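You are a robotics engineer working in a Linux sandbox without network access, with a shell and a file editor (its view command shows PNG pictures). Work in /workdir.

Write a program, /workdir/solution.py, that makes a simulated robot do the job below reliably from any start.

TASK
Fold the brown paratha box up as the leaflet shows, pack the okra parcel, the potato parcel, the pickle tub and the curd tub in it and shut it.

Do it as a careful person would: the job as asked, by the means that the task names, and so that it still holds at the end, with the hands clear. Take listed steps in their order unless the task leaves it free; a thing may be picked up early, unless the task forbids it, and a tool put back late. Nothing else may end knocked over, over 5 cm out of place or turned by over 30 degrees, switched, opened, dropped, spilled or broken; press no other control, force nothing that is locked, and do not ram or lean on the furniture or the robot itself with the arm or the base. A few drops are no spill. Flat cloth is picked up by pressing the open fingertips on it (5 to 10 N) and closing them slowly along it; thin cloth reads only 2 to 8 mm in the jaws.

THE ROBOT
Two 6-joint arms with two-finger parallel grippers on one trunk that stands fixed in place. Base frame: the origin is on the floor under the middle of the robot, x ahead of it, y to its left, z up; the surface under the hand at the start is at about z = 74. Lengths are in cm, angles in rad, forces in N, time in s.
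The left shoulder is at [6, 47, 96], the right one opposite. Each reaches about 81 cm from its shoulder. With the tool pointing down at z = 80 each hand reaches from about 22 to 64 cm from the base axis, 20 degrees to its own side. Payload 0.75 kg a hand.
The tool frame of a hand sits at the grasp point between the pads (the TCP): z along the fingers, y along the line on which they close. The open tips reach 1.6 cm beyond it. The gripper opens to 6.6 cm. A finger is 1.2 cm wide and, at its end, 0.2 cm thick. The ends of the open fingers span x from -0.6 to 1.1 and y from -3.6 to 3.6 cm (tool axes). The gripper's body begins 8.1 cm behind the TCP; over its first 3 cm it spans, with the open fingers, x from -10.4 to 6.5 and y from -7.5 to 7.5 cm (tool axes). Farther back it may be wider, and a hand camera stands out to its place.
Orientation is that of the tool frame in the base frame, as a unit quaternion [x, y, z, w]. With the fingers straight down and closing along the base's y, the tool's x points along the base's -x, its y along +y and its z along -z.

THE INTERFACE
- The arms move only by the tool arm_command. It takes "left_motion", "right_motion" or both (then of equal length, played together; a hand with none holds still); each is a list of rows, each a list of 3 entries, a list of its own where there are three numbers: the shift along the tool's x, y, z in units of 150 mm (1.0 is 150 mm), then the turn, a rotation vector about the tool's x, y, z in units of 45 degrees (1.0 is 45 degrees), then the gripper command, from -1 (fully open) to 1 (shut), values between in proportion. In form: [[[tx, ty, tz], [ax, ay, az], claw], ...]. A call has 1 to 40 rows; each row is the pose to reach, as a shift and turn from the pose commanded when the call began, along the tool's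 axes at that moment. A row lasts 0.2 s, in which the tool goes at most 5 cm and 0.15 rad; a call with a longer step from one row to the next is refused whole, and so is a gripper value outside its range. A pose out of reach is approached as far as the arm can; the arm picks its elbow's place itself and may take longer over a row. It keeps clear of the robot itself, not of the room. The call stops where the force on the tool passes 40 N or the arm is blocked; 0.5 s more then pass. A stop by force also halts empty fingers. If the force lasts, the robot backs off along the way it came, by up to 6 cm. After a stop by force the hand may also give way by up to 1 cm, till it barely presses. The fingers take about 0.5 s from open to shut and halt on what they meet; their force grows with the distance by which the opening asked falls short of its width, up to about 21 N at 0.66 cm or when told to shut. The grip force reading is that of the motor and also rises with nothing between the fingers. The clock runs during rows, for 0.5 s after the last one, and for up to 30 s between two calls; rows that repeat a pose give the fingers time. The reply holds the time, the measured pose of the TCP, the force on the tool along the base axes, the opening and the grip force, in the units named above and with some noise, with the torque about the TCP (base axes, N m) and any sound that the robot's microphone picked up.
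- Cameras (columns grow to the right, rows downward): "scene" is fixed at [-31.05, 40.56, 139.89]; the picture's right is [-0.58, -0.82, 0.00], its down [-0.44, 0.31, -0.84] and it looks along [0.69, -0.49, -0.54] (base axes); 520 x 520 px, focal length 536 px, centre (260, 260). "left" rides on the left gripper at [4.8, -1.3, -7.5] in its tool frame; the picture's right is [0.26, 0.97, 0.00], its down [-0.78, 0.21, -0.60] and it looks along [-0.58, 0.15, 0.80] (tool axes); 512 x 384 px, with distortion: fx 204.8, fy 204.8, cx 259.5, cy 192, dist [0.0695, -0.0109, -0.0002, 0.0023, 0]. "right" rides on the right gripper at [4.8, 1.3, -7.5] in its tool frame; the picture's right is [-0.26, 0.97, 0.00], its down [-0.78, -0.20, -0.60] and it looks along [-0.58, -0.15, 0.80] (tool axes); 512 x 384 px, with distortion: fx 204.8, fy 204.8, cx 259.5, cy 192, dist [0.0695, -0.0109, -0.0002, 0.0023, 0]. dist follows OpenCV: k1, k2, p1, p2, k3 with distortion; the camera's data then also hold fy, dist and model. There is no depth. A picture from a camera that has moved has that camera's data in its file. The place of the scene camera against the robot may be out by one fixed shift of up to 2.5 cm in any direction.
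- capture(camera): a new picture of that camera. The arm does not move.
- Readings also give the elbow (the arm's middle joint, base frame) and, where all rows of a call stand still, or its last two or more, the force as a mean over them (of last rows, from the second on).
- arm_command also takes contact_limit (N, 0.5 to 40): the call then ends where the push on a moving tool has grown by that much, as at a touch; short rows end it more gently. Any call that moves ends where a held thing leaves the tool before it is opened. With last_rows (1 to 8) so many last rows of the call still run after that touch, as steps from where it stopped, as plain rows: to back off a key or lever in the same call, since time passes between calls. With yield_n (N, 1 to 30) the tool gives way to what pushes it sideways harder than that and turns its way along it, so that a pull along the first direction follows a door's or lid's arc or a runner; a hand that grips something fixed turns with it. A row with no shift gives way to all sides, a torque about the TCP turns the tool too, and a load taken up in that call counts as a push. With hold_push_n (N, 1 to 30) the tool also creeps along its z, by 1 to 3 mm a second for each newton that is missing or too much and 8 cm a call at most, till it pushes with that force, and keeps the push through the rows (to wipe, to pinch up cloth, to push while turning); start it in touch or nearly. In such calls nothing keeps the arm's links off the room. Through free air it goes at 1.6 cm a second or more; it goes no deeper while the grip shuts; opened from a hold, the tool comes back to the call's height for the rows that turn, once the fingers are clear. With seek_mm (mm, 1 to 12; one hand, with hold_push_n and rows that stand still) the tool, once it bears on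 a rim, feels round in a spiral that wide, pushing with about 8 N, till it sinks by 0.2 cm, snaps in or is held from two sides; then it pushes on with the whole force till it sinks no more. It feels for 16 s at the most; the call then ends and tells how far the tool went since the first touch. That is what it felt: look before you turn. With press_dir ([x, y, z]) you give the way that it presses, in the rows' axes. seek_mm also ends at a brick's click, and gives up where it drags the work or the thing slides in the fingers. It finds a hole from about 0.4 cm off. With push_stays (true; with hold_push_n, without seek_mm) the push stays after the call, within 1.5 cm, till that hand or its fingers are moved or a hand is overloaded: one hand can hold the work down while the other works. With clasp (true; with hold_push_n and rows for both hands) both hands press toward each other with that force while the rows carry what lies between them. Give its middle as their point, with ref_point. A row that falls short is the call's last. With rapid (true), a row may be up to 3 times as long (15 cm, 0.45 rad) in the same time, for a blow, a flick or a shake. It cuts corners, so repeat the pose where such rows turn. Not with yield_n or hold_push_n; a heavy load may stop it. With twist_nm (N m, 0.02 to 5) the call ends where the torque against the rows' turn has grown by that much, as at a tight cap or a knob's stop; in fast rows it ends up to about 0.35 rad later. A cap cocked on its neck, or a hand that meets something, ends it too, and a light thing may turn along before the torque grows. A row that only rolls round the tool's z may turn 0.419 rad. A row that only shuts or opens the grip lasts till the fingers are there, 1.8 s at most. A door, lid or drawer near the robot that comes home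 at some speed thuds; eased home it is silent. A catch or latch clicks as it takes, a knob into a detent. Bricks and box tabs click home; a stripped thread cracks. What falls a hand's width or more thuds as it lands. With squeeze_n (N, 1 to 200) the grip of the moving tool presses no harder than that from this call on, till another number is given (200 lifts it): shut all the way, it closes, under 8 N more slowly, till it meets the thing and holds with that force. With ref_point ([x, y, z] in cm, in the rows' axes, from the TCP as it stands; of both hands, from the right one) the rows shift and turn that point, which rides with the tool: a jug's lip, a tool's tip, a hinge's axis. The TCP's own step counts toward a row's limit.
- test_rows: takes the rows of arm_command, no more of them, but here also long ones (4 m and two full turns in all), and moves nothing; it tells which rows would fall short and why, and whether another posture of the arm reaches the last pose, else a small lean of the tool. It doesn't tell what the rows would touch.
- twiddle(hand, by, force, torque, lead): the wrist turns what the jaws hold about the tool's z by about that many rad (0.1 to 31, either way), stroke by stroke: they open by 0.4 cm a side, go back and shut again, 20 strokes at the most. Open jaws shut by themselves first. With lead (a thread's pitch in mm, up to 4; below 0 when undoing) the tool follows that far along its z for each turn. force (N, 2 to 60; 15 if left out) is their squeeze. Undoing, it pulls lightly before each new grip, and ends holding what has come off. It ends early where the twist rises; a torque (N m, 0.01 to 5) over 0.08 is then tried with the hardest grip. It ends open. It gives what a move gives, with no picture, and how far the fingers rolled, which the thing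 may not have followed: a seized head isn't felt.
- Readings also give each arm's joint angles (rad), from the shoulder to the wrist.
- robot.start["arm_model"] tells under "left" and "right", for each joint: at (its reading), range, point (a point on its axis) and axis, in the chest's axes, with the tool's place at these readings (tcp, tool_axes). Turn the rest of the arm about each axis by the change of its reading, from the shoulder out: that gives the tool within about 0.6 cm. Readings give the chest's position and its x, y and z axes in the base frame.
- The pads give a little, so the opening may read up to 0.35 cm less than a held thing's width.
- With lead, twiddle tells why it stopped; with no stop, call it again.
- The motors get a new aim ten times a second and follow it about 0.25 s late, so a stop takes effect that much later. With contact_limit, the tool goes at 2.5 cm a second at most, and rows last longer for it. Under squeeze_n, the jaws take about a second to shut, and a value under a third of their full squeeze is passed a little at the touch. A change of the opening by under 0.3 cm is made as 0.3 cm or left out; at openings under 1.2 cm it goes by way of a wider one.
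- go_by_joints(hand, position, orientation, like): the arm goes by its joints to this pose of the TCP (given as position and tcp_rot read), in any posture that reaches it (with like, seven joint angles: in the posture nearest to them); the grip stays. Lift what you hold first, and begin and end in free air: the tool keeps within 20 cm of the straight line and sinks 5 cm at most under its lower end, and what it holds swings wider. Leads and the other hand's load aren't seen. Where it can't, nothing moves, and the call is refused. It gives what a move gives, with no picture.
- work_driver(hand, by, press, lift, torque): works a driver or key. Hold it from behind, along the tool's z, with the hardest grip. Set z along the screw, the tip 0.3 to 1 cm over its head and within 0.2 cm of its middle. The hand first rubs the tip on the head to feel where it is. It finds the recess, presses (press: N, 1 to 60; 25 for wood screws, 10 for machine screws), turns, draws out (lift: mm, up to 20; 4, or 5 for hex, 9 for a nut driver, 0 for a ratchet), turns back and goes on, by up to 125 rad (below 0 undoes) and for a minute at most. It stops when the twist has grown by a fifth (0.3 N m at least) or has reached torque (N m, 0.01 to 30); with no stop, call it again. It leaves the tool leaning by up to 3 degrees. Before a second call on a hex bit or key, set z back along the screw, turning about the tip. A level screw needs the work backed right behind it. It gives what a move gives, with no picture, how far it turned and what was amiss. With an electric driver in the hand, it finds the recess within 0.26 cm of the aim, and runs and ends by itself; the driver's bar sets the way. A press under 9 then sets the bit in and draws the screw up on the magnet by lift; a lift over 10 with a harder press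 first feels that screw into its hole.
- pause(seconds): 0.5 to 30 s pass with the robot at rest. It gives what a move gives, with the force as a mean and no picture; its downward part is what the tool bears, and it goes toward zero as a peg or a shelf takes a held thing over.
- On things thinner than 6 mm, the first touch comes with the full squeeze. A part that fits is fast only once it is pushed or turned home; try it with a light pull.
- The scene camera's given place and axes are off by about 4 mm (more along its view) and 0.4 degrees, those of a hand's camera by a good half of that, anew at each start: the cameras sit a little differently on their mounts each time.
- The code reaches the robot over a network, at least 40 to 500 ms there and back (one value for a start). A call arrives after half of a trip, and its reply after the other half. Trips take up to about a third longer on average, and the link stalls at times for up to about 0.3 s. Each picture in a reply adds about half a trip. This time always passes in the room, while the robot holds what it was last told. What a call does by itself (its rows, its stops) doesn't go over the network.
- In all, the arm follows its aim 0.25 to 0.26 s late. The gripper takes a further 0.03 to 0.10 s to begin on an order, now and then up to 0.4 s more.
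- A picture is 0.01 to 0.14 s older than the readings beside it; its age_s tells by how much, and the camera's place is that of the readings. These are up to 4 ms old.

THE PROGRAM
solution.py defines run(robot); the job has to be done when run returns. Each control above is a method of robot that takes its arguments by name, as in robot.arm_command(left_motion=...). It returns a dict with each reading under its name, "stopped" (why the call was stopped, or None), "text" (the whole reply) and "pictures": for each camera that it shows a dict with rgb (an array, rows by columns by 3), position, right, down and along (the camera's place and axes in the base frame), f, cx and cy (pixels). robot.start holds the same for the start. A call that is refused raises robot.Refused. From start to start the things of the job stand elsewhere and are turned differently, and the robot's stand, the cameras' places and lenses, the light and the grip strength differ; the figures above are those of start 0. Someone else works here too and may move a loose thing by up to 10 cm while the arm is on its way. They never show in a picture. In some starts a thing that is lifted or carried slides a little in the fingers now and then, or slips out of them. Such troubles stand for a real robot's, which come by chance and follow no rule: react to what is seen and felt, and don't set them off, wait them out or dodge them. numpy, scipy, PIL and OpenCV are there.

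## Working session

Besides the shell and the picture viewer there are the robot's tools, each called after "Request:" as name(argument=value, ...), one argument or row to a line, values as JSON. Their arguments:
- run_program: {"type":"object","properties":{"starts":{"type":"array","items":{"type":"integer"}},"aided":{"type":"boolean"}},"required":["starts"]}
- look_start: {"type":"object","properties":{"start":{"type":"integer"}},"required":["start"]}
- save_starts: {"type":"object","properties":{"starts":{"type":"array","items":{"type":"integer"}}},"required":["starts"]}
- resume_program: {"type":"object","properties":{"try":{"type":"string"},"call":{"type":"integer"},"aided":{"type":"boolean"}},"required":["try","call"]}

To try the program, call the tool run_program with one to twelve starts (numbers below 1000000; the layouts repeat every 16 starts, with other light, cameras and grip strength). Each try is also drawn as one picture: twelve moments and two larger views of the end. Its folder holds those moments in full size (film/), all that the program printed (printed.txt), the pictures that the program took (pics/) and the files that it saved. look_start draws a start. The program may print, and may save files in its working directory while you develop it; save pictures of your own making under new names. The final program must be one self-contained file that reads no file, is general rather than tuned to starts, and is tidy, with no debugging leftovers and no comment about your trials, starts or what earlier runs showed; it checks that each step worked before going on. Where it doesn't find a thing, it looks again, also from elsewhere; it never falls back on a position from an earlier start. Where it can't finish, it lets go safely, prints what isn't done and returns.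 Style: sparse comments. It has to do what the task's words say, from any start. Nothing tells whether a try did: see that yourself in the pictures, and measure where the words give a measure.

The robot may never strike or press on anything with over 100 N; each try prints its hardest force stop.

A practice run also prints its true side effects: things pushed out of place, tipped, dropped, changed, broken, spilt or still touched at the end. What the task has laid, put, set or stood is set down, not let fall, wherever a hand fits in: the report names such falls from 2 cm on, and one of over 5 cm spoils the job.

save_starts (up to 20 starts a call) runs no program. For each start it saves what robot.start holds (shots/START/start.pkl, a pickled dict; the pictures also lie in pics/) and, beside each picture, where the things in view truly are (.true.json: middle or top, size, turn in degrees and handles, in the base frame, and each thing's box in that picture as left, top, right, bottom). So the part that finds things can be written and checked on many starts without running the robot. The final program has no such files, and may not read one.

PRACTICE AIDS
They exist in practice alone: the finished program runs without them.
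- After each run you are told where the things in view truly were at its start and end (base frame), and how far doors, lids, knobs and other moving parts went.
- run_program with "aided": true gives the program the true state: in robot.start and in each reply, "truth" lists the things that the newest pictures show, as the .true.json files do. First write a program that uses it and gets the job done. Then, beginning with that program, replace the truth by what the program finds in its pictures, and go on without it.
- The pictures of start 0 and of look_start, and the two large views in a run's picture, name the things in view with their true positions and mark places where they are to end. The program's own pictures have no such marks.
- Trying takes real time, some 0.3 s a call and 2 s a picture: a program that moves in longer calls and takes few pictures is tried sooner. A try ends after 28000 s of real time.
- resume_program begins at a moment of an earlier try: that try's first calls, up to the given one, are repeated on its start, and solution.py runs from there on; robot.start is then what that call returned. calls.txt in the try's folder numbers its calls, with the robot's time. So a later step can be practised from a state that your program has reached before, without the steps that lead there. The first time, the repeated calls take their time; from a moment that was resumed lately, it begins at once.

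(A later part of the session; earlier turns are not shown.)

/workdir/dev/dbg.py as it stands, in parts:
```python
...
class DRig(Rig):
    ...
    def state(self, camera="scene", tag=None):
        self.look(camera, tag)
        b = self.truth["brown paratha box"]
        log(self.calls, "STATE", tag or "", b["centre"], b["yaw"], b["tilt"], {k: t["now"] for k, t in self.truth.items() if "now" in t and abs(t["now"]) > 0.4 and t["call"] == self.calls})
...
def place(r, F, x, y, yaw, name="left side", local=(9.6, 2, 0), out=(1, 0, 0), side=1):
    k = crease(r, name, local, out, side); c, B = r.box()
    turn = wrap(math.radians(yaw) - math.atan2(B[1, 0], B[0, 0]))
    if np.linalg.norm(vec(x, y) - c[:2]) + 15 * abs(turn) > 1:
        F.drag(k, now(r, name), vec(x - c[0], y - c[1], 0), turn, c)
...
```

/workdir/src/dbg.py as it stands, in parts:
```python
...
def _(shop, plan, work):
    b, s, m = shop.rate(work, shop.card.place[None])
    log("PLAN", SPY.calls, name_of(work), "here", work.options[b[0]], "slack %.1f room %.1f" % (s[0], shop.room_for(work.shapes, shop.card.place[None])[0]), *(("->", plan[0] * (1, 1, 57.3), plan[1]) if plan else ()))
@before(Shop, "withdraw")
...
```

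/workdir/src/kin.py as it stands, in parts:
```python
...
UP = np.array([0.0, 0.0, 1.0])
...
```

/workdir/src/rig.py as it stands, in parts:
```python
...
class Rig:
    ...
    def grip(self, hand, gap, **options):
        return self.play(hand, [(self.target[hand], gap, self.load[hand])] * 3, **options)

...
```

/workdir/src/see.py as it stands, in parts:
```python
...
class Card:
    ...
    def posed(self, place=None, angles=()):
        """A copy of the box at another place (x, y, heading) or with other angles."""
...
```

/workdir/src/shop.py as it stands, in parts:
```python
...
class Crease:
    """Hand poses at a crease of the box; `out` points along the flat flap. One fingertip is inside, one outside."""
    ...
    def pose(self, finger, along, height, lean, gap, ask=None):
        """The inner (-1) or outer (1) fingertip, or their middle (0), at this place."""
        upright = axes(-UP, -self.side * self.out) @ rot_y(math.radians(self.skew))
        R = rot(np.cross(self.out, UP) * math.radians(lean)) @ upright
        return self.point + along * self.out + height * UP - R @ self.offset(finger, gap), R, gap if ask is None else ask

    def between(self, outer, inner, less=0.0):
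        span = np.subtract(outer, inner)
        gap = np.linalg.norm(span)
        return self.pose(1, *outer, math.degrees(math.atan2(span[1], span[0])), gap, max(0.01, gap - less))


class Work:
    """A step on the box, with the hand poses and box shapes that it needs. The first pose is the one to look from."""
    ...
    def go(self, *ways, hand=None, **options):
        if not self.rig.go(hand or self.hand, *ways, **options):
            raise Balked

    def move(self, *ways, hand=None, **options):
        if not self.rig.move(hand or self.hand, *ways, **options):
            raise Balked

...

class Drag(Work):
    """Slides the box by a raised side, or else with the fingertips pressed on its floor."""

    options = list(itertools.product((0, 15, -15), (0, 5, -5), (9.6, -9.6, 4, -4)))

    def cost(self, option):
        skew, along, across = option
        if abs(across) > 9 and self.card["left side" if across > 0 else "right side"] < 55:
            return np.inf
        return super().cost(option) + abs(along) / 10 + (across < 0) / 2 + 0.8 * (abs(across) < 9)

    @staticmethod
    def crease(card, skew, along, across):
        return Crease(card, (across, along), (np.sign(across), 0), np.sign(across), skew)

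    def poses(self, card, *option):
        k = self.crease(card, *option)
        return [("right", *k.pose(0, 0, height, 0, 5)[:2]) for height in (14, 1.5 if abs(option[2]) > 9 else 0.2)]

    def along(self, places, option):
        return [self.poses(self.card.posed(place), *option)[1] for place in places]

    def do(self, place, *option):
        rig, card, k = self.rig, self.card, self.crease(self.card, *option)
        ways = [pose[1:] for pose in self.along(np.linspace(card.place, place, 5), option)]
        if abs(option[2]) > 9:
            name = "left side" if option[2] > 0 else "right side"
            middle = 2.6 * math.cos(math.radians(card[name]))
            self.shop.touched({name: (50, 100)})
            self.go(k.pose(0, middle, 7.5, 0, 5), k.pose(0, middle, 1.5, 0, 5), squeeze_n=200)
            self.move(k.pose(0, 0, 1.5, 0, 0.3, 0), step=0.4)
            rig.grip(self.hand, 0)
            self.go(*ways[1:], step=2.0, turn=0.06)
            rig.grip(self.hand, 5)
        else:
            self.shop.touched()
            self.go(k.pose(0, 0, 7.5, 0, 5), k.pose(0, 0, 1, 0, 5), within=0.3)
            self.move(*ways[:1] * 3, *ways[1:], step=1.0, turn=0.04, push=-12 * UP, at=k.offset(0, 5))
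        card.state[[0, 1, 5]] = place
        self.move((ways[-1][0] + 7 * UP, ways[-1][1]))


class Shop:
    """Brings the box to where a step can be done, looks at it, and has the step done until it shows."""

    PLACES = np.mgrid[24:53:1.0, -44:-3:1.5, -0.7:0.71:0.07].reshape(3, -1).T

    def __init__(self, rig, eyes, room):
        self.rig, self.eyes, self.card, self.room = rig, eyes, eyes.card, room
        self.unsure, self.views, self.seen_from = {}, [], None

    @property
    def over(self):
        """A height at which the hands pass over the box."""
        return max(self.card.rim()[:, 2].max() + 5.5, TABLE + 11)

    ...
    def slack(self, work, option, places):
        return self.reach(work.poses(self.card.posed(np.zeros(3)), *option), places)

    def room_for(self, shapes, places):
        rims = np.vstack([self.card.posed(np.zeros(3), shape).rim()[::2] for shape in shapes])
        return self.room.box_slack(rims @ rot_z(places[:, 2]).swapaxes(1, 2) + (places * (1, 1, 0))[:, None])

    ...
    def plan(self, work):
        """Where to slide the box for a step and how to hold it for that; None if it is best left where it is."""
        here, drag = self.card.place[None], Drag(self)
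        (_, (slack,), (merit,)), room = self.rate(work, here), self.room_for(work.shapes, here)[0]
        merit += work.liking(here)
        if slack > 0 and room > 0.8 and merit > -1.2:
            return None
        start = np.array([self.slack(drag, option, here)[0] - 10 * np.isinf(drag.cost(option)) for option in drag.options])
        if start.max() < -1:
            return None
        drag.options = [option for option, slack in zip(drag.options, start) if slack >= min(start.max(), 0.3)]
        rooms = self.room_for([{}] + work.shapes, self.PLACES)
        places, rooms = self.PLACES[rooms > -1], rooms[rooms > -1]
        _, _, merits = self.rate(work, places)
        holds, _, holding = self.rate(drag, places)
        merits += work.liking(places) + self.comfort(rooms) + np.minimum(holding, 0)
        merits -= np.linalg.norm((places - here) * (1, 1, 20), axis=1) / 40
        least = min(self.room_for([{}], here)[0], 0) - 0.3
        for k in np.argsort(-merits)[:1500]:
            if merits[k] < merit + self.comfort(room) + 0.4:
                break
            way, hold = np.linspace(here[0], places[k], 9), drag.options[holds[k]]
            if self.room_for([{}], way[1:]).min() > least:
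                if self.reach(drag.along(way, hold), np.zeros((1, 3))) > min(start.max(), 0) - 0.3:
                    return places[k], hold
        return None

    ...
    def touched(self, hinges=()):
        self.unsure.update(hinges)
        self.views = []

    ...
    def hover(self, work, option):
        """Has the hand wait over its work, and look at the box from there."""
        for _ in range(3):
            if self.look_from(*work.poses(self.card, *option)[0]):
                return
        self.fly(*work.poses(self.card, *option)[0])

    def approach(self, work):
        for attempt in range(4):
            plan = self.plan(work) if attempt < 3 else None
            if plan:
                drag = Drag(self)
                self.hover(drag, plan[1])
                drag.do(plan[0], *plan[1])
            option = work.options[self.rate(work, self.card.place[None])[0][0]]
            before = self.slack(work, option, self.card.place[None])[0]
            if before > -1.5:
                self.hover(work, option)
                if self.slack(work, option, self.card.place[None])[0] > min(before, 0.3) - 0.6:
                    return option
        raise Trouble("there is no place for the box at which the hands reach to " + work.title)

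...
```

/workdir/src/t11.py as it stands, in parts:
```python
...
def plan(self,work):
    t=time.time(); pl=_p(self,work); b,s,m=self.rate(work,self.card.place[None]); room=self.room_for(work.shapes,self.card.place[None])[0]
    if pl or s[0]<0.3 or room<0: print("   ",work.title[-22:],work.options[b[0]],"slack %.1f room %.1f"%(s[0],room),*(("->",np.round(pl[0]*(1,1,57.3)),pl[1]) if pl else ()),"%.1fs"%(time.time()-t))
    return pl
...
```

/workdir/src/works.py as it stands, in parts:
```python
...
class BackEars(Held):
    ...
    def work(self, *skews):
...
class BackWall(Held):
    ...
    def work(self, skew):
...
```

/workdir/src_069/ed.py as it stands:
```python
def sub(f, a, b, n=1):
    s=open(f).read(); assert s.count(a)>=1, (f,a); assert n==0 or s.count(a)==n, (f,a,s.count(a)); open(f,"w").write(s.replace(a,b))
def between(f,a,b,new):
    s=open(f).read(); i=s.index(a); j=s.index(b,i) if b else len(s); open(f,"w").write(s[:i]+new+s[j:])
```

Request:
run_program(
  starts=[4,20,5,21,12,2],
  aided=true,
)

```text
start 4: the program ran to its end; ended at 248 s after 120 calls; force stops 0; side effects: none; picture: runs/071_start4/film.png
truly, at the start (base frame, cm): brown paratha box middle [43.6, -25.6, 74.1], turned 175.0 degrees; okra parcel middle [63.8, 14.5, 75.6], turned 148.0 degrees; brown paratha box inside top [43.6, -25.7, 74.2], turned 175.0 degrees; potato parcel middle [58.0, 18.1, 75.6], turned 149.0 degrees; pickle tub middle [57.6, 3.9, 75.8], turned 149.0 degrees; curd tub middle [51.4, 7.7, 75.8], turned 149.0 degrees; brown paratha box right side middle [31.4, -24.5, 74.1], turned to 0.0 degrees (shut 90.0, open 0.0); brown paratha box right front ear middle [32.6, -11.9, 74.1], turned to -0.0 degrees (shut 90.0, open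 0.0); brown paratha box front wall middle [44.7, -13.1, 74.1], turned to -0.0 degrees (shut 90.0, open 0.0); brown paratha box wall top middle [45.0, -10.3, 74.1], turned to -0.0 degrees (shut 90.0, open 0.0); brown paratha box inner wall middle [45.2, -7.5, 74.1], turned to -0.0 degrees (shut 90.0, open 0.0); order tray middle [58.4, 12.2, 74.6], turned 149.0 degrees; brown paratha box right back ear middle [30.3, -37.0, 74.1], turned to 0.0 degrees (shut 90.0, open 0.0); brown paratha box back wall middle [42.5, -38.1, 74.1], turned to -0.0 degrees (shut 90.0, open 0.0); brown paratha box left side middle [55.8, -26.7, 74.1], turned to 0.0 degrees (shut 90.0, open 0.0); brown paratha box left front ear middle [56.9, -14.1, 74.1], turned to -0.0 degrees (shut 90.0, open 0.0)
truly, at the end (base frame, cm): brown paratha box middle [44.3, -27.8, 74.1], turned 175.0 degrees; okra parcel middle [44.5, -1.7, 75.3], turned 31.0 degrees; brown paratha box inside top [44.3, -27.9, 74.2], turned 175.0 degrees; potato parcel middle [34.4, -5.8, 75.3], turned 1.0 degrees; pickle tub middle [57.5, 3.9, 75.8], turned 149.0 degrees; curd tub middle [51.4, 7.7, 75.8], turned 149.0 degrees; brown paratha box inner wall middle [45.7, -9.6, 74.1], turned to 0.0 degrees (shut 90.0, open 0.0); brown paratha box wall top middle [45.5, -12.4, 74.1], turned to -0.0 degrees (shut 90.0, open 0.0); brown paratha box front wall middle [45.3, -15.2, 74.1], turned to -0.0 degrees (shut 90.0, open 0.0); brown paratha box right front ear middle [33.2, -14.2, 74.1], turned to -0.0 degrees (shut 90.0, open 0.0); order tray middle [58.4, 12.2, 74.6], turned 149.0 degrees; brown paratha box left front ear middle [57.4, -16.1, 74.1], turned to 0.2 degrees (shut 90.0, open 0.0); brown paratha box right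 lid wing middle [30.9, -51.9, 74.1], turned to 0.0 degrees (shut 90.0, open 0.0); brown paratha box right side middle [32.1, -26.8, 74.1], turned to 0.4 degrees (shut 90.0, open 0.0); brown paratha box lid middle [42.3, -52.5, 74.1], turned to -0.0 degrees (shut 90.0, open 0.0); brown paratha box right back ear middle [31.1, -39.2, 74.1], turned to 0.2 degrees (shut 90.0, open 0.0)
truly, parts that move: brown paratha box right side turns from 90 (shut) to 0 (open) degrees: 0 at the start, 0 to 0.4 on the way, 0.4 at the end; brown paratha box right front ear turns from 90 (shut) to 0 (open) degrees: -0 at the start, -0 to 0.1 on the way, -0 at the end; brown paratha box front wall turns from 90 (shut) to 0 (open) degrees: -0 at the start, -0 to -0 on the way, -0 at the end; brown paratha box wall top turns from 90 (shut) to 0 (open) degrees: -0 at the start, -0 to -0 on the way, -0 at the end; brown paratha box inner wall turns from 90 (shut) to 0 (open) degrees: -0 at the start, -0 to -0 on the way, 0 at the end; brown paratha box right back ear turns from 90 (shut) to 0 (open) degrees: 0 at the start, 0 to 0.2 on the way, 0.2 at the end; brown paratha box back wall turns from 90 (shut) to 0 (open) degrees: -0 at the start, -0 to 0.1 on the way, 0 at the end; brown paratha box left side turns from 90 (shut) to 0 (open) degrees: 0 at the start, 0 to 0.5 on the way, 0.5 at the end

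start 20: the program ran to its end; ended at 218 s after 105 calls; force stops 0; side effects: none; picture: runs/071_start20/film.png
truly, at the start (base frame, cm): brown paratha box middle [43.6, -25.6, 74.1], turned 175.0 degrees; okra parcel middle [63.8, 14.5, 75.6], turned 148.0 degrees; brown paratha box inside top [43.6, -25.7, 74.2], turned 175.0 degrees; potato parcel middle [58.0, 18.1, 75.6], turned 149.0 degrees; pickle tub middle [57.6, 3.9, 75.8], turned 149.0 degrees; curd tub middle [51.4, 7.7, 75.8], turned 149.0 degrees; brown paratha box right front ear middle [32.6, -11.9, 74.1], turned to -0.0 degrees (shut 90.0, open 0.0); brown paratha box right side middle [31.4, -24.5, 74.1], turned to 0.0 degrees (shut 90.0, open 0.0); brown paratha box front wall middle [44.7, -13.1, 74.1], turned to -0.0 degrees (shut 90.0, open 0.0); brown paratha box wall top middle [45.0, -10.3, 74.1], turned to -0.0 degrees (shut 90.0, open 0.0); brown paratha box inner wall middle [45.2, -7.5, 74.1], turned to -0.0 degrees (shut 90.0, open 0.0); brown paratha box right back ear middle [30.3, -37.0, 74.1], turned to 0.0 degrees (shut 90.0, open 0.0); brown paratha box left front ear middle [56.9, -14.1, 74.1], turned to -0.0 degrees (shut 90.0, open 0.0); brown paratha box back wall middle [42.5, -38.1, 74.1], turned to -0.0 degrees (shut 90.0, open 0.0); brown paratha box left side middle [55.8, -26.7, 74.1], turned to 0.0 degrees (shut 90.0, open 0.0); order tray middle [58.4, 12.2, 74.6], turned 149.0 degrees
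truly, at the end (base frame, cm): brown paratha box middle [41.6, -27.9, 74.1], turned 179.0 degrees; okra parcel middle [42.3, -1.7, 75.3], turned 1.0 degrees; brown paratha box inside top [41.6, -28.0, 74.2], turned 179.0 degrees; potato parcel middle [34.3, 0.2, 75.2], turned 0.0 degrees; pickle tub middle [57.6, 3.9, 75.8], turned 148.0 degrees; curd tub middle [51.4, 7.7, 75.8], turned 148.0 degrees; brown paratha box inner wall middle [42.0, -9.7, 74.1], turned to -0.0 degrees (shut 90.0, open 0.0); brown paratha box wall top middle [41.9, -12.5, 74.1], turned to -0.0 degrees (shut 90.0, open 0.0); brown paratha box front wall middle [41.9, -15.3, 74.1], turned to -0.0 degrees (shut 90.0, open 0.0); brown paratha box left front ear middle [54.0, -15.5, 74.1], turned to -0.0 degrees (shut 90.0, open 0.0); brown paratha box right front ear middle [29.7, -15.0, 74.1], turned to 0.1 degrees (shut 90.0, open 0.0); order tray middle [58.4, 12.2, 74.6], turned 148.0 degrees; brown paratha box right lid wing middle [29.8, -52.8, 74.1], turned to 0.0 degrees (shut 90.0, open 0.0); brown paratha box lid middle [41.1, -52.7, 74.1], turned to -0.0 degrees (shut 90.0, open 0.0); brown paratha box left side middle [53.8, -28.1, 74.1], turned to 0.3 degrees (shut 90.0, open 0.0); brown paratha box right back ear middle [29.2, -40.2, 74.1], turned to 0.1 degrees (shut 90.0, open 0.0)
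truly, parts that move: brown paratha box right front ear turns from 90 (shut) to 0 (open) degrees: -0 at the start, -0 to 0.1 on the way, 0.1 at the end; brown paratha box right side turns from 90 (shut) to 0 (open) degrees: 0 at the start, 0 to 0.3 on the way, 0.3 at the end; brown paratha box front wall turns from 90 (shut) to 0 (open) degrees: -0 at the start, -0 to 0.1 on the way, -0 at the end; brown paratha box wall top turns from 90 (shut) to 0 (open) degrees: -0 at the start, -0 to -0 on the way, -0 at the end; brown paratha box inner wall turns from 90 (shut) to 0 (open) degrees: -0 at the start, -0 to -0 on the way, -0 at the end; brown paratha box right back ear turns from 90 (shut) to 0 (open) degrees: 0 at the start, 0 to 0.2 on the way, 0.1 at the end; brown paratha box left front ear turns from 90 (shut) to 0 (open) degrees: -0 at the start, -0 to -0 on the way, -0 at the end; brown paratha box back wall turns from 90 (shut) to 0 (open) degrees: -0 at the start, -0 to 0.1 on the way, 0 at the end

start 5: the program ran to its end; ended at 179 s after 109 calls; force stops 0; side effects: none; picture: runs/071_start5/film.png
truly, at the start (base frame, cm): brown paratha box middle [49.7, -27.2, 74.1], turned -171.0 degrees; okra parcel middle [58.0, 9.8, 75.6], turned 136.0 degrees; brown paratha box inside top [49.8, -27.4, 74.2], turned -171.0 degrees; potato parcel middle [53.0, 14.4, 75.6], turned 138.0 degrees; pickle tub middle [49.8, 0.6, 75.8], turned 137.0 degrees; curd tub middle [44.5, 5.5, 75.8], turned 137.0 degrees; brown paratha box right front ear middle [35.7, -16.7, 74.1], turned to -0.0 degrees (shut 90.0, open 0.0); brown paratha box right side middle [37.7, -29.2, 74.1], turned to 0.0 degrees (shut 90.0, open 0.0); brown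 paratha box front wall middle [47.7, -14.8, 74.1], turned to -0.0 degrees (shut 90.0, open 0.0); brown paratha box wall top middle [47.3, -12.0, 74.1], turned to -0.0 degrees (shut 90.0, open 0.0); brown paratha box inner wall middle [46.8, -9.3, 74.1], turned to -0.0 degrees (shut 90.0, open 0.0); order tray middle [52.2, 8.6, 74.6], turned 137.0 degrees; brown paratha box right back ear middle [39.7, -41.5, 74.1], turned to 0.0 degrees (shut 90.0, open 0.0); brown paratha box back wall middle [51.7, -39.7, 74.1], turned to -0.0 degrees (shut 90.0, open 0.0); brown paratha box left front ear middle [59.8, -12.8, 74.1], turned to -0.0 degrees (shut 90.0, open 0.0); brown paratha box left side middle [61.8, -25.3, 74.1], turned to 0.0 degrees (shut 90.0, open 0.0)
truly, at the end (base frame, cm): brown paratha box middle [50.5, -31.8, 74.1], turned -175.0 degrees; okra parcel middle [44.2, -7.8, 75.3], turned 60.0 degrees; brown paratha box inside top [50.5, -32.0, 74.2], turned -175.0 degrees; potato parcel middle [33.7, 0.2, 75.2], turned -1.0 degrees; pickle tub middle [49.8, 0.6, 75.8], turned 137.0 degrees; curd tub middle [44.5, 5.5, 75.8], turned 137.0 degrees; brown paratha box inner wall middle [48.9, -13.7, 74.1], turned to 0.0 degrees (shut 90.0, open 0.0); brown paratha box wall top middle [49.1, -16.5, 74.1], turned to -0.0 degrees (shut 90.0, open 0.0); brown paratha box front wall middle [49.4, -19.3, 74.1], turned to 0.0 degrees (shut 90.0, open 0.0); brown paratha box right front ear middle [37.2, -20.3, 74.1], turned to 0.2 degrees (shut 90.0, open 0.0); order tray middle [52.2, 8.6, 74.6], turned 137.0 degrees; brown paratha box right side middle [38.3, -32.9, 74.1], turned to 0.4 degrees (shut 90.0, open 0.0); brown paratha box right back ear middle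 [39.4, -45.4, 74.1], turned to 0.3 degrees (shut 90.0, open 0.0); brown paratha box right lid wing middle [41.3, -57.9, 74.1], turned to 0.0 degrees (shut 90.0, open 0.0); brown paratha box left side middle [62.6, -30.8, 74.1], turned to 0.3 degrees (shut 90.0, open 0.0); brown paratha box back wall middle [51.5, -44.4, 74.1], turned to -0.0 degrees (shut 90.0, open 0.0)
truly, parts that move: brown paratha box right front ear turns from 90 (shut) to 0 (open) degrees: -0 at the start, -0 to 0.2 on the way, 0.2 at the end; brown paratha box right side turns from 90 (shut) to 0 (open) degrees: 0 at the start, 0 to 0.4 on the way, 0.4 at the end; brown paratha box front wall turns from 90 (shut) to 0 (open) degrees: -0 at the start, -0 to 0.1 on the way, 0 at the end; brown paratha box wall top turns from 90 (shut) to 0 (open) degrees: -0 at the start, -0 to -0 on the way, -0 at the end; brown paratha box inner wall turns from 90 (shut) to 0 (open) degrees: -0 at the start, -0 to -0 on the way, 0 at the end; brown paratha box right back ear turns from 90 (shut) to 0 (open) degrees: 0 at the start, 0 to 0.3 on the way, 0.3 at the end; brown paratha box back wall turns from 90 (shut) to 0 (open) degrees: -0 at the start, -0 to 0.1 on the way, -0 at the end; brown paratha box left front ear turns from 90 (shut) to 0 (open) degrees: -0 at the start, -0 to 0.3 on the way, 0.3 at the end

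start 21: the program ran to its end; ended at 177 s after 104 calls; force stops 0; side effects: none; picture: runs/071_start21/film.png
truly, at the start (base frame, cm): brown paratha box middle [49.7, -27.2, 74.1], turned -171.0 degrees; okra parcel middle [58.0, 9.8, 75.6], turned 136.0 degrees; brown paratha box inside top [49.8, -27.4, 74.2], turned -171.0 degrees; potato parcel middle [53.0, 14.4, 75.6], turned 138.0 degrees; pickle tub middle [49.8, 0.6, 75.8], turned 137.0 degrees; curd tub middle [44.5, 5.5, 75.8], turned 137.0 degrees; brown paratha box right side middle [37.7, -29.2, 74.1], turned to 0.0 degrees (shut 90.0, open 0.0); brown paratha box right front ear middle [35.7, -16.7, 74.1], turned to -0.0 degrees (shut 90.0, open 0.0); brown paratha box front wall middle [47.7, -14.8, 74.1], turned to -0.0 degrees (shut 90.0, open 0.0); brown paratha box wall top middle [47.3, -12.0, 74.1], turned to -0.0 degrees (shut 90.0, open 0.0); brown paratha box inner wall middle [46.8, -9.3, 74.1], turned to -0.0 degrees (shut 90.0, open 0.0); brown paratha box right back ear middle [39.7, -41.5, 74.1], turned to 0.0 degrees (shut 90.0, open 0.0); brown paratha box back wall middle [51.7, -39.7, 74.1], turned to -0.0 degrees (shut 90.0, open 0.0); brown paratha box left side middle [61.8, -25.3, 74.1], turned to 0.0 degrees (shut 90.0, open 0.0); brown paratha box left front ear middle [59.8, -12.8, 74.1], turned to -0.0 degrees (shut 90.0, open 0.0); order tray middle [52.2, 8.6, 74.6], turned 137.0 degrees
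truly, at the end (base frame, cm): brown paratha box middle [41.0, -31.2, 74.1], turned -169.0 degrees; okra parcel middle [44.2, -8.1, 75.4], turned 61.0 degrees; brown paratha box inside top [41.0, -31.3, 74.2], turned -169.0 degrees; potato parcel middle [34.3, 0.0, 75.2], turned 0.0 degrees; pickle tub middle [49.8, 0.6, 75.8], turned 137.0 degrees; curd tub middle [44.5, 5.5, 75.8], turned 137.0 degrees; brown paratha box inner wall middle [37.6, -13.3, 74.1], turned to 0.0 degrees (shut 90.0, open 0.0); brown paratha box wall top middle [38.1, -16.1, 74.1], turned to 0.0 degrees (shut 90.0, open 0.0); brown paratha box left front ear middle [50.6, -16.5, 74.1], turned to 0.1 degrees (shut 90.0, open 0.0); brown paratha box front wall middle [38.7, -18.8, 74.1], turned to -0.1 degrees (shut 90.0, open 0.0); order tray middle [52.2, 8.6, 74.6], turned 137.0 degrees; brown paratha box right front ear middle [26.7, -21.1, 74.1], turned to 0.2 degrees (shut 90.0, open 0.0); brown paratha box left side middle [53.0, -28.9, 74.1], turned to 0.2 degrees (shut 90.0, open 0.0); brown paratha box right back ear middle [31.4, -45.8, 74.1], turned to 0.2 degrees (shut 90.0, open 0.0); brown paratha box right lid wing middle [34.6, -58.0, 74.1], turned to 0.1 degrees (shut 90.0, open 0.0); brown paratha box right side middle [29.0, -33.5, 74.1], turned to 0.3 degrees (shut 90.0, open 0.0)
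truly, parts that move: brown paratha box right side turns from 90 (shut) to 0 (open) degrees: 0 at the start, 0 to 0.3 on the way, 0.3 at the end; brown paratha box right front ear turns from 90 (shut) to 0 (open) degrees: -0 at the start, -0 to 0.2 on the way, 0.2 at the end; brown paratha box front wall turns from 90 (shut) to 0 (open) degrees: -0 at the start, -0.1 to 0.1 on the way, -0.1 at the end; brown paratha box wall top turns from 90 (shut) to 0 (open) degrees: -0 at the start, -0 to -0 on the way, 0 at the end; brown paratha box inner wall turns from 90 (shut) to 0 (open) degrees: -0 at the start, -0 to -0 on the way, 0 at the end; brown paratha box right back ear turns from 90 (shut) to 0 (open) degrees: 0 at the start, 0 to 0.2 on the way, 0.2 at the end; brown paratha box back wall turns from 90 (shut) to 0 (open) degrees: -0 at the start, -0 to -0 on the way, 0 at the end; brown paratha box left side turns from 90 (shut) to 0 (open) degrees: 0 at the start, 0 to 0.2 on the way, 0.2 at the end

start 12: the program ran to its end; ended at 114 s after 63 calls; force stops 0; side effects: none; picture: runs/071_start12/film.png
truly, at the start (base frame, cm): brown paratha box middle [27.9, -9.9, 74.1], turned 164.0 degrees; okra parcel middle [41.0, 19.6, 75.6], turned 84.0 degrees; brown paratha box inside top [27.9, -10.1, 74.2], turned 164.0 degrees; potato parcel middle [41.6, 26.4, 75.6], turned 86.0 degrees; pickle tub middle [28.7, 20.6, 75.8], turned 85.0 degrees; curd tub middle [29.4, 27.7, 75.8], turned 85.0 degrees; order tray middle [36.5, 23.4, 74.6], turned 85.0 degrees; brown paratha box front wall middle [31.3, 2.2, 74.1], turned to -0.0 degrees (shut 90.0, open 0.0); brown paratha box left front ear middle [43.1, -1.1, 74.1], turned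 to -0.0 degrees (shut 90.0, open 0.0); brown paratha box wall top middle [32.1, 4.9, 74.1], turned to -0.0 degrees (shut 90.0, open 0.0); brown paratha box left side middle [39.7, -13.3, 74.1], turned to 0.0 degrees (shut 90.0, open 0.0); brown paratha box inner wall middle [32.8, 7.6, 74.1], turned to -0.0 degrees (shut 90.0, open 0.0); brown paratha box right front ear middle [19.6, 5.5, 74.1], turned to -0.0 degrees (shut 90.0, open 0.0); brown paratha box right side middle [16.1, -6.6, 74.1], turned to -0.0 degrees (shut 90.0, open 0.0); brown paratha box back wall middle [24.5, -22.0, 74.1], turned to -0.0 degrees (shut 90.0, open 0.0); brown paratha box left back ear middle [36.2, -25.3, 74.1], turned to 0.0 degrees (shut 90.0, open 0.0)
truly, at the end (base frame, cm): brown paratha box middle [36.3, -10.4, 74.1], turned 167.0 degrees; okra parcel middle [41.0, 19.6, 75.6], turned 84.0 degrees; brown paratha box inside top [36.2, -10.5, 74.2], turned 167.0 degrees; potato parcel middle [41.6, 26.4, 75.6], turned 86.0 degrees; pickle tub middle [28.7, 20.6, 75.8], turned 85.0 degrees; curd tub middle [29.4, 27.7, 75.8], turned 85.0 degrees; order tray middle [36.5, 23.4, 74.6], turned 85.0 degrees; brown paratha box inner wall middle [40.2, 7.4, 74.1], turned to 0.0 degrees (shut 90.0, open 0.0); brown paratha box wall top middle [39.6, 4.7, 74.1], turned to -0.0 degrees (shut 90.0, open 0.0); brown paratha box lid flap middle [28.3, -46.1, 74.1], turned to 0.1 degrees (shut 90.0, open 0.0); brown paratha box right front ear middle [27.1, 4.6, 74.1], turned to 0.1 degrees (shut 90.0, open 0.0); brown paratha box front wall middle [39.0, 1.9, 74.1], turned to 0.0 degrees (shut 90.0, open 0.0); brown paratha box lid middle [30.9, -34.6, 74.1], turned to 0.0 degrees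 (shut 90.0, open 0.0); brown paratha box left lid wing middle [41.9, -37.4, 74.1], turned to 0.2 degrees (shut 90.0, open 0.0); brown paratha box left front ear middle [50.9, -0.7, 74.1], turned to 0.3 degrees (shut 90.0, open 0.0); brown paratha box right lid wing middle [19.7, -32.5, 74.1], turned to 0.1 degrees (shut 90.0, open 0.0)
truly, parts that move: brown paratha box front wall turns from 90 (shut) to 0 (open) degrees: -0 at the start, -0 to 0.1 on the way, 0 at the end; brown paratha box left front ear turns from 90 (shut) to 0 (open) degrees: -0 at the start, -0 to 0.3 on the way, 0.3 at the end; brown paratha box wall top turns from 90 (shut) to 0 (open) degrees: -0 at the start, -0 to -0 on the way, -0 at the end; brown paratha box left side turns from 90 (shut) to 0 (open) degrees: 0 at the start, 0 to 0.4 on the way, 0.4 at the end; brown paratha box inner wall turns from 90 (shut) to 0 (open) degrees: -0 at the start, -0 to -0 on the way, 0 at the end; brown paratha box right front ear turns from 90 (shut) to 0 (open) degrees: -0 at the start, -0 to 0.2 on the way, 0.1 at the end; brown paratha box right side turns from 90 (shut) to 0 (open) degrees: -0 at the start, -0 to 0.3 on the way, 0.2 at the end; brown paratha box back wall turns from 90 (shut) to 0 (open) degrees: -0 at the start, -0 to 0.1 on the way, -0 at the end

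start 2: the program ran to its end; ended at 133 s after 63 calls; force stops 0; side effects: none; picture: runs/071_start2/film.png
truly, at the start (base frame, cm): brown paratha box middle [34.7, -37.1, 74.1], turned -177.0 degrees; okra parcel middle [44.2, 1.4, 75.6], turned 99.0 degrees; brown paratha box inside top [34.7, -37.2, 74.2], turned -177.0 degrees; potato parcel middle [43.0, 8.1, 75.6], turned 101.0 degrees; pickle tub middle [32.1, -1.0, 75.8], turned 100.0 degrees; curd tub middle [30.8, 6.1, 75.8], turned 100.0 degrees; order tray middle [38.9, 3.9, 74.6], turned 100.0 degrees; brown paratha box front wall middle [34.0, -24.6, 74.1], turned to -0.0 degrees (shut 90.0, open 0.0); brown paratha box wall top middle [33.9, -21.7, 74.1], turned to -0.0 degrees (shut 90.0, open 0.0); brown paratha box inner wall middle [33.7, -18.9, 74.1], turned to -0.0 degrees (shut 90.0, open 0.0); brown paratha box right front ear middle [21.9, -25.2, 74.1], turned to -0.0 degrees (shut 90.0, open 0.0); brown paratha box right side middle [22.5, -37.8, 74.1], turned to 0.0 degrees (shut 90.0, open 0.0); brown paratha box left front ear middle [46.2, -23.8, 74.1], turned to -0.0 degrees (shut 90.0, open 0.0); brown paratha box left side middle [46.9, -36.5, 74.1], turned to 0.0 degrees (shut 90.0, open 0.0); brown paratha box back wall middle [35.4, -49.7, 74.1], turned to -0.0 degrees (shut 90.0, open 0.0); brown paratha box right back ear middle [23.3, -50.3, 74.1], turned to 0.0 degrees (shut 90.0, open 0.0)
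truly, at the end (base frame, cm): brown paratha box middle [26.8, -32.6, 74.1], turned -171.0 degrees; okra parcel middle [44.2, 1.4, 75.6], turned 99.0 degrees; brown paratha box inside top [26.8, -32.7, 74.2], turned -171.0 degrees; potato parcel middle [43.0, 8.1, 75.6], turned 101.0 degrees; pickle tub middle [32.1, -1.0, 75.8], turned 100.0 degrees; curd tub middle [30.8, 6.1, 75.8], turned 100.0 degrees; order tray middle [38.9, 3.9, 74.6], turned 100.0 degrees; brown paratha box lid middle [30.8, -57.1, 74.1], turned to -0.0 degrees (shut 90.0, open 0.0); brown paratha box back wall middle [28.8, -45.0, 74.1], turned to 0.0 degrees (shut 90.0, open 0.0); brown paratha box right lid wing middle [19.7, -59.3, 74.1], turned to 0.0 degrees (shut 90.0, open 0.0); brown paratha box left lid wing middle [42.1, -55.6, 74.1], turned to 0.1 degrees (shut 90.0, open 0.0); brown paratha box left back ear middle [40.8, -42.9, 74.1], turned to 0.2 degrees (shut 90.0, open 0.0); brown paratha box lid flap middle [32.8, -68.7, 74.1], turned to 0.0 degrees (shut 90.0, open 0.0); brown paratha box left side middle [38.8, -30.6, 74.1], turned to 0.2 degrees (shut 90.0, open 0.0); brown paratha box inner wall middle [23.8, -14.7, 74.1], turned to 0.0 degrees (shut 90.0, open 0.0); brown paratha box front wall middle [24.7, -20.2, 74.1], turned to 0.0 degrees (shut 90.0, open 0.0)
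truly, parts that move: brown paratha box front wall turns from 90 (shut) to 0 (open) degrees: -0 at the start, -0 to -0 on the way, 0 at the end; brown paratha box wall top turns from 90 (shut) to 0 (open) degrees: -0 at the start, -0 to -0 on the way, 0 at the end; brown paratha box inner wall turns from 90 (shut) to 0 (open) degrees: -0 at the start, -0 to -0 on the way, 0 at the end; brown paratha box right front ear turns from 90 (shut) to 0 (open) degrees: -0 at the start, -0 to 0.1 on the way, 0.1 at the end; brown paratha box right side turns from 90 (shut) to 0 (open) degrees: 0 at the start, 0 to 0.2 on the way, 0.2 at the end; brown paratha box left front ear turns from 90 (shut) to 0 (open) degrees: -0 at the start, -0 to -0 on the way, 0 at the end; brown paratha box left side turns from 90 (shut) to 0 (open) degrees: 0 at the start, 0 to 0.2 on the way, 0.2 at the end; brown paratha box back wall turns from 90 (shut) to 0 (open) degrees: -0 at the start, -0 to -0 on the way, 0 at the end
```

```bash
cd /workdir/runs; for s in 4 20 5 21 12 2; do echo == $s; grep -E "^(DRAG|PINT|ROUTE|BRING|BALK|Trace|FAIL)" 071_start$s/log.txt | cut -c1-170; done; awk '/^DRAG /{c++} c==1' 071_start12/log.txt | cut -c1-230
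```

```text
== 4
DRAG [ 42.88 -26.08  -5.75] -> [ 36.   -27.5   12.03] (0, 0, 4)
DRAGGED off by [  3.2    1.3  -14.03]
DRAG [ 38.39 -26.69  -2.57] -> [ 45.   -29.   -20.05] (0, 0, 4)
DRAGGED off by [-0.7   1.2  15.05]
PINTEST right [ 48.85 -30.24  89.27] left [ 29.99  37.99 102.39]
PINTEST right [ 48.89 -30.22  89.41] left [ 29.99  38.   102.4 ]
PINTEST right [ 48.9  -30.21  89.51] [ 48.89 -30.    89.55]
PINTEST right [ 48.91 -30.2   89.55] [ 48.89 -30.    89.55]
ROUTE 61 potato parcel left (0, 0) [ 57.5   17.5   74.4  150.01] [34.  0. 74.  0.]
BALK 69 ['  File "solution.py", line 2081, in new', '    f(self, *a, **k); return old(self, *a, **k)', '                             ~~~^^^^^^^^^^^^^^^', '  File "solutio
ROUTE 73 potato parcel left (-12, 0) [ 57.7   17.55  74.4  150.01] [34. -6. 74.  0.]
BRING 89 potato parcel True 4.39
ROUTE 92 okra parcel left (0, -19) [ 63.35  14.    74.4  148.01] [ 57.2   17.84  74.4  148.01]
ROUTE 102 okra parcel left (-12, 0) [ 57.2   17.94  74.4  148.01] [44. -2. 74. 30.]
BRING 117 okra parcel True 4.39
== 20
DRAG [ 43.05 -26.1   -5.74] -> [ 36.   -26.    12.03] (0, 0, 4)
DRAGGED off by [  3.2    0.7  -13.03]
DRAG [ 38.7  -25.86  -1.91] -> [ 42.   -32.    16.04] (0, 0, 4)
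DRAGGED off by [ -0.4    4.1  -17.04]
PINTEST right [ 35.05 -38.59  98.07] left [ 30.01  38.1  102.41]
PINTEST right [ 34.97 -38.62  98.04] left [ 30.01  38.11 102.42]
PINTEST right [ 34.94 -38.62  98.03] [ 35.04 -38.48  98.  ]
PINTEST right [ 34.92 -38.63  98.02] [ 35.04 -38.48  98.  ]
ROUTE 63 potato parcel left (0, 0) [ 57.7   17.5   74.4  150.01] [34.  0. 74.  0.]
BRING 77 potato parcel True 4.37
ROUTE 80 okra parcel left (0, -19) [ 63.4   13.85  74.4  148.01] [ 57.25  17.69  74.4  148.01]
ROUTE 90 okra parcel left (-12, 0) [ 57.15  17.69  74.4  148.01] [42. -2. 74.  0.]
BRING 102 okra parcel True 4.37
ROUTE 105 okra parcel right (0, 0) [ 42.1   -2.1   74.   180.01] [ 40.9  -34.23  74.2   88.34]
== 5
DRAG [ 49.74 -27.43   9.15] -> [ 43.   -29.    -8.02] (0, 0, 4)
DRAGGED off by [ 2.3   0.   17.02]
DRAG [ 45.41 -29.27   8.55] -> [ 51.   -33.5   -8.02] (0, 0, 4)
DRAGGED off by [-0.5   1.7  13.02]
PINTEST right [ 55.01 -34.06  89.16] left [ 29.7   38.04 102.36]
PINTEST right [ 55.03 -34.07  89.21] left [ 29.78  38.02 102.34]
PINTEST right [ 55.05 -34.06  89.26] [ 55.02 -33.66  89.55]
PINTEST right [ 55.03 -33.92  89.35] [ 55.02 -33.66  89.55]
ROUTE 61 potato parcel left (0, 0) [ 52.9   14.35  74.4  139.01] [34.  0. 74.  0.]
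BRING 79 potato parcel True 4.39
ROUTE 82 okra parcel left (0, -13) [ 57.85   9.8   74.4  137.01] [ 54.19  13.21  74.4  137.01]
ROUTE 92 okra parcel left (24, 0) [ 54.19  13.36  74.4  317.02] [ 44.    -8.    74.   240.02]
BRING 106 okra parcel True 4.39
ROUTE 109 okra parcel right (0, 0) [44.15 -7.85 74.   60.  ] [ 51.01 -37.89  74.2   94.92]
== 21
DRAG [ 49.8  -27.51   9.2 ] -> [ 43.   -29.    -8.02] (0, 0, 4)
DRAGGED off by [ 2.2   0.2  18.02]
DRAG [ 45.43 -29.17   9.79] -> [ 39.   -32.    -8.02] (0, 0, 4)
DRAGGED off by [ 2.    0.8  19.02]
PINTEST right [ 42.89 -32.36  89.5 ] left [ 29.75  38.09 101.93]
PINTEST right [ 42.91 -32.36  89.55] left [ 29.71  38.11 101.93]
PINTEST right [ 42.94 -32.36  89.59] [ 43.02 -32.16  89.55]
PINTEST right [ 42.95 -32.35  89.61] [ 43.02 -32.16  89.55]
ROUTE 61 potato parcel left (0, 0) [ 52.9   14.35  74.4  139.01] [34.  0. 74.  0.]
BRING 73 potato parcel True 4.38
ROUTE 76 okra parcel left (0, -13) [ 57.85   9.75  74.4  137.01] [ 54.19  13.16  74.4  137.01]
ROUTE 89 okra parcel left (24, 0) [ 54.04  13.31  74.4  317.02] [ 44.    -8.    74.   240.02]
BRING 101 okra parcel True 4.38
ROUTE 104 okra parcel right (0, 0) [44.15 -8.15 74.   60.  ] [ 42.19 -37.24  74.2  100.92]
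== 12
DRAG [ 28.09  -9.96 -16.15] -> [ 35. -11.   0.] (0, 0, 4)
DRAGGED off by [ -1.7   2.5 -13. ]
DRAG [ 33.54  -8.62 -13.43] -> [ 38.   -14.     4.01] (0, 0, 4)
DRAGGED off by [ -1.7    3.6  -17.01]
PINTEST right [ 30.5 -20.6  98.1] left [ 29.95  38.03 102.03]
PINTEST right [ 30.46 -20.61  98.1 ] left [ 29.95  38.04 102.03]
PINTEST right [ 30.45 -20.62  98.09] [ 30.45 -20.49  98.  ]
PINTEST right [ 30.44 -20.61  98.13] [ 30.45 -20.49  98.  ]
== 2
DRAG [ 35.14 -37.04   3.13] -> [ 29.   -33.5   20.06] (0, 0, 4)
DRAGGED off by [  1.4    0.1  -11.05]
DRAG [ 30.85 -33.48   8.62] -> [ 24.   -32.    -8.02] (0, 0, 4)
DRAGGED off by [ 2.8  -0.6  17.02]
PINTEST right [ 27.07 -42.65  97.99] left [ 29.72  38.16 102.05]
PINTEST right [ 27.09 -42.64  98.04] left [ 29.71  38.16 102.05]
PINTEST right [ 27.12 -42.63  98.07] [ 27.19 -42.64  98.  ]
PINTEST right [ 27.13 -42.63  98.09] [ 27.19 -42.64  98.  ]
DRAG [ 28.09  -9.96 -16.15] -> [ 35. -11.   0.] (0, 0, 4)
43 t84.7 l 16 at [ 30.02  37.91 102.07] err [ 0.02 -0.09  0.07] [-0.1 -0.  -0.1] F [ 3.  -1.5  0.5] gap 6.6 0.0 | [27.9, -9.9, 74.1] -16  
44 t88.1 r 14 at [ 31.69 -10.6   89.54] err [-0.35  0.09 -0.01] [-0.1  0.4  0.3] F [-2.7 -3.9 -0.1] gap 6.6 0.1 | [27.9, -9.9, 74.1] -16  
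SEE 45 r1 share 1.00 [ 28.07 -10.02] -16 err [ 0.17 -0.12] -0.1 
46 t89.8 r 4 at [ 31.7  -10.64  76.57] err [-0.33  0.11  0.02] [0.1 0.1 0.2] F [ 0.  -0.4  0.3] gap 4.99 0.1 | [27.9, -9.9, 74.1] -16  
47 t92.6 r 11 at [37.14 -9.9  75.5 ] err [-1.86  0.7  -0.25] [-0.9  1.2  0.4] F [-12.8  -5.1  20.9] gap 4.85 0.0 | [33.2, -8.4, 74.1] -13  
48 t93.9 r 3 at [ 39.02 -10.8   82.49] err [ 0.02 -0.2  -0.26] [-0.6  0.2 -0.3] F [-0.6 -0.4 -3.2] gap 4.99 0.1 | [33.3, -8.5, 74.1] -13  
49 t95.1 r 3 at [ 38.94 -10.82  89.32] err [-0.06 -0.22 -0.23] [-0.6  0.2 -0.2] F [ 1.2  0.3 -3.5] gap 6.51 0.1 | [33.3, -8.5, 74.1] -13  
SEE 50 r1 share 1.00 [33.54 -8.62] -13 err [ 0.24 -0.12] -0.4 
DRAGGED off by [ -1.7   2.5 -13. ]
```

```bash
cd /workdir/src; cat > /tmp/e2.py <<'EOF'
from ed import *
between("shop.py", "class Drag(Work):", "class Shop:", '''class Drag(Work):
    """Slides the box by a raised side."""

    options = list(itertools.product((0, 15, -15), (0, 5, -5), (1, -1)))
    GRIP, PLACES = 1.5, np.mgrid[24:53:1.0, -44:-3:1.5, -0.7:0.71:0.07].reshape(3, -1).T

    def cost(self, option):
        skew, along, side = option
        if self.card["left side" if side > 0 else "right side"] < 55:
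            return np.inf
        return super().cost(option) + abs(along) / 10 + (side < 0) / 2

    def places(self):
        return self.PLACES

    @staticmethod
    def crease(card, skew, along, side):
        return Crease(card, (9.6 * side, along), (side, 0), side, skew)

    def poses(self, card, *option):
        k = self.crease(card, *option)
        return [("right", *k.pose(0, 0, height, 0, 0)[:2]) for height in (14, self.GRIP)]

    def along(self, places, option):
        return [self.poses(self.card.posed(place), *option)[1] for place in places]

    def do(self, place, *option):
        ways = [pose[1:] for pose in self.along(np.linspace(self.card.place, place, 5), option)]
        self.slide(self.crease(self.card, *option), ways)
        self.card.state[[0, 1, 5]] = place
        self.move((ways[-1][0] + 7 * UP, ways[-1][1]))

    def slide(self, k, ways):
        name = "left side" if k.side > 0 else "right side"
        middle = 2.6 * math.cos(math.radians(self.card[name]))
        self.shop.touched({name: (50, 100)})
        self.go(k.pose(0, middle, 7.5, 0, 5), k.pose(0, middle, self.GRIP, 0, 5), squeeze_n=200)
        self.move(k.pose(0, 0, self.GRIP, 0, 0.3, 0), step=0.4)
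        self.rig.grip(self.hand, 0)
        self.go(*ways[1:], step=2.0, turn=0.06)
        self.rig.grip(self.hand, 5)


class Shove(Drag):
    """Slides the box without turning it, with the fingertips pressed on its floor."""

    options, GRIP = list(itertools.product((0, 15, -15), (-7, -2))), 0.17

    def cost(self, option):
        return Work.cost(self, option) + (option[1] + 7) / 5 + 0.8

    def places(self):
        return np.unique(self.PLACES * (1, 1, 0), axis=0) + (0, 0, self.card.heading)

    @staticmethod
    def crease(card, skew, along):
        return Crease(card, (0, along), (1, 0), 1, skew)

    def slide(self, k, ways):
        self.shop.touched()
        self.go(k.pose(0, 0, 7.5, 0, 0.4), k.pose(0, 0, 1, 0, 0.4), within=0.3)
        self.move(*ways[:1] * 3, *ways[1:], step=1.0, push=-8 * UP)
        p, R = ways[-1]
        self.move((p + (p - self.rig.pose(self.hand)[0]) * (1, 1, 0), R), step=1.0, push=-8 * UP)
        self.move((self.rig.pose(self.hand)[0] + UP, R))


''')
sub("shop.py", '''    PLACES = np.mgrid[24:53:1.0, -44:-3:1.5, -0.7:0.71:0.07].reshape(3, -1).T

    def __init__(self, rig, eyes, room):''', '''    def __init__(self, rig, eyes, room):''')
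sub("shop.py", '''        """Where to slide the box for a step and how to hold it for that; None if it is best left where it is."""
        here, drag = self.card.place[None], Drag(self)
''', '''        """How and where to slide the box for a step; None if it is best left where it is."""
        here = self.card.place[None]
''')
sub("shop.py", '''        start = np.array([self.slack(drag, option, here)[0] - 10 * np.isinf(drag.cost(option)) for option in drag.options])
        if start.max() < -1:
            return None
''', '''        for drag in Drag(self), Shove(self):
            start = np.array([self.slack(drag, option, here)[0] - 10 * np.isinf(drag.cost(option)) for option in drag.options])
            if start.max() > -1:
                break
        else:
            return None
''')
sub("shop.py", '''        rooms = self.room_for([{}] + work.shapes, self.PLACES)
        places, rooms = self.PLACES[rooms > -1], rooms[rooms > -1]
''', '''        places = drag.places()
        rooms = self.room_for([{}] + work.shapes, places)
        places, rooms = places[rooms > -1], rooms[rooms > -1]
''')
sub("shop.py", "return places[k], hold", "return drag, places[k], hold")
sub("shop.py", '''                drag = Drag(self)
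                self.hover(drag, plan[1])
                drag.do(plan[0], *plan[1])
''', '''                drag, place, hold = plan
                self.hover(drag, hold)
                drag.do(place, *hold)
''')
sub("dbg.py", '''*(("->", plan[0] * (1, 1, 57.3), plan[1]) if plan else ()))''', '''*(("->", plan[1] * (1, 1, 57.3), plan[2]) if plan else ()))''')
sub("t11.py", '''np.round(pl[0]*(1,1,57.3)),pl[1])''', '''np.round(pl[1]*(1,1,57.3)),pl[2])''')
EOF
PYTHONPATH=. python3 /tmp/e2.py; grep -n "room\b.*pkl\|/tmp/room" *.py | head; sed -n '/^ROUTE 61/,/^ROUTE 73/p' ../runs/071_start4/log.txt | cut -c1-260;  grep -E "^(PLAN|FAIL|TAKE)" ../runs/068_start12/log.txt | head -20
```

```text
t11.py:70:    B=Bot(i); J=Job(B); room=Room.__new__(Room); room.edge,room.distance,J.eyes.card.state,err=pickle.load(open(f'/tmp/room{i}.pkl','rb'))
t2.py:6:    pickle.dump((room.edge,room.distance,E.card.state,{h:a.error for h,a in r.arms.items()}),open(f'/tmp/room{i}.pkl','wb'))
t4.py:18:    J=Job(Fake(i)); room=Room.__new__(Room); room.edge,room.distance,J.eyes.card.state,err=pickle.load(open(f'/tmp/room{i}.pkl','rb'))
ROUTE 61 potato parcel left (0, 0) [ 57.5   17.5   74.4  150.01] [34.  0. 74.  0.]
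62 t141.4 l 10 at [57.67 18.15 84.96] err [ 0.02  0.39 -0.09] [-0.1  0.3  0.2] F [-8.3  5.7 -0.3] gap 6.08 0.0 | [44.3, -27.8, 74.1] -5  
ITEM 63 potato parcel True 0.90 [58.0, 18.1, 75.6] err [-0.15 -0.7   0.  ] -1
64 t143.9 l 2 at [58.05 17.91 79.95] err [ 0.04  0.26 -0.1 ] [-0.1  0.3  0.3] F [ 1.5 -0.9  1.2] gap 6.08 0.2 | [44.3, -27.8, 74.1] -5  
65 t145.2 l 1 at [58.03 17.77 79.55] err [ 0.02  0.12 -0.5 ] [ 0.2  0.2 -0. ] F [ 3.4 -1.6 -1.2] gap 6.08 0.0 | [44.3, -27.8, 74.1] -5  
66 t146.5 l 1 at [57.78 17.78 79.22] err [-0.23  0.12 -0.83] [ 0.4  0.5 -0.3] F [ 8.7 -5.3 -2. ] gap 6.08 0.1 | [44.3, -27.8, 74.1] -5  
67 t147.7 l 1 at [57.83 17.71 79.65] err [-0.18  0.05 -0.4 ] [ 0.4  0.5 -0.4] F [ 1.9  0.1 -2. ] gap 6.08 0.0 | [44.3, -27.8, 74.1] -5  
68 t149.0 l 1 at [58.06 17.57 80.36] err [ 0.05 -0.08  0.31] [ 0.  -0.1 -0.4] F [-0.9 -0.8 -2.7] gap 6.08 0.0 | [44.3, -27.8, 74.1] -5  
69 t150.6 l 3 at [58.09 17.53 77.58] err [ 0.08 -0.12  0.53] [-0.2 -0.4 -0.3] F [-0.8  0.6  2.1] gap 6.08 0.1 | [44.3, -27.8, 74.1] -5  
BALK 69 ['  File "solution.py", line 2081, in new', '    f(self, *a, **k); return old(self, *a, **k)', '                             ~~~^^^^^^^^^^^^^^^', '  File "solution.py", line 1917, in fetch']
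70 t152.8 l 5 at [57.9  17.16 78.57] err [-0.19 -0.38  0.18] [ 0.1 -0.2 -0.5] F [ 0.7 -0.8 -2.4] gap 6.52 0.1 | [44.3, -27.8, 74.1] -5  
71 t154.7 l 4 at [57.76 17.26 84.6 ] err [-0.3  -0.28 -0.4 ] [ 0.2  0.  -0.4] F [-3.8  3.2 -1.1] gap 6.52 0.0 | [44.3, -27.8, 74.1] -5  
72 t157.8 l 10 at [47.86 22.3  98.55] err [ 0.01 -0.1   0.55] [-0.2 -0.3  0.3] F [ 5.8 -3.3  0.6] gap 6.52 0.2 | [44.3, -27.8, 74.1] -5  
ITEM 73 okra parcel True 0.83 [63.8, 14.5, 75.6] err [-0.45 -0.5   0.  ] 0
ITEM 73 potato parcel True 0.85 [58.0, 18.1, 75.6] err [-0.3  -0.55  0.  ] 1
ITEM 73 pickle tub True 0.86 [57.6, 3.9, 75.8] err [-0.5  -0.35  0.  ] 
ITEM 73 curd tub True 0.79 [51.4, 7.7, 75.8] err [-0.35 -0.4   0.  ] 
ROUTE 73 potato parcel left (-12, 0) [ 57.7   17.55  74.4  150.01] [34. -6. 74.  0.]
PLAN 40 fold the left side here (0, 2) slack 1.0 room 5.1
TAKE 54 left side rest 0 inside 0.4 depth 0.21 skew 0 first 0.14 6 0.8
PLAN 58 fold the left side here (0, 5) slack 1.8 room 5.3
TAKE 68 left side rest 0 inside 1.2 depth 0.15 skew 0 first 0.07 6 0
PLAN 73 fold the left side here (10, 2) slack 1.0 room 5.4
TAKE 82 left side rest 0 inside 0.9 depth 0.20 skew 10 first 0.14 6 0
PLAN 87 fold the left side here (20, 2) slack 1.3 room 5.0
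TAKE 93 left side rest 24 inside 1.9 depth 2.15 skew 20
PLAN 102 fold the left side here (20, 5) slack -0.1 room 3.4
TAKE 109 left side rest 41 inside 2.6 depth 3.54 skew 20
PLAN 118 fold the left side here (-10, 2) slack -2.0 room 1.1
PLAN 118 fold the left side here (-10, 2) slack -2.0 room 1.1
PLAN 118 fold the left side here (-10, 2) slack -2.0 room 1.1
FAIL 118 sides Trouble('there is no place for the box at which the hands reach to fold the left side')
PLAN 118 turn in the left front ear here (0, 1) slack 2.0 room 1.2
PLAN 136 turn in the left front ear here (0, 1) slack 2.0 room 2.5
PLAN 151 turn in the left front ear here (0, -1) slack 2.0 room 2.9
PLAN 168 turn in the left front ear here (0, 1) slack 2.0 room 3.5
FAIL 186 ears Trouble('could not turn in the left front ear')
PLAN 186 fold the inner wall here (10, -2) slack -1.4 room 3.1
```

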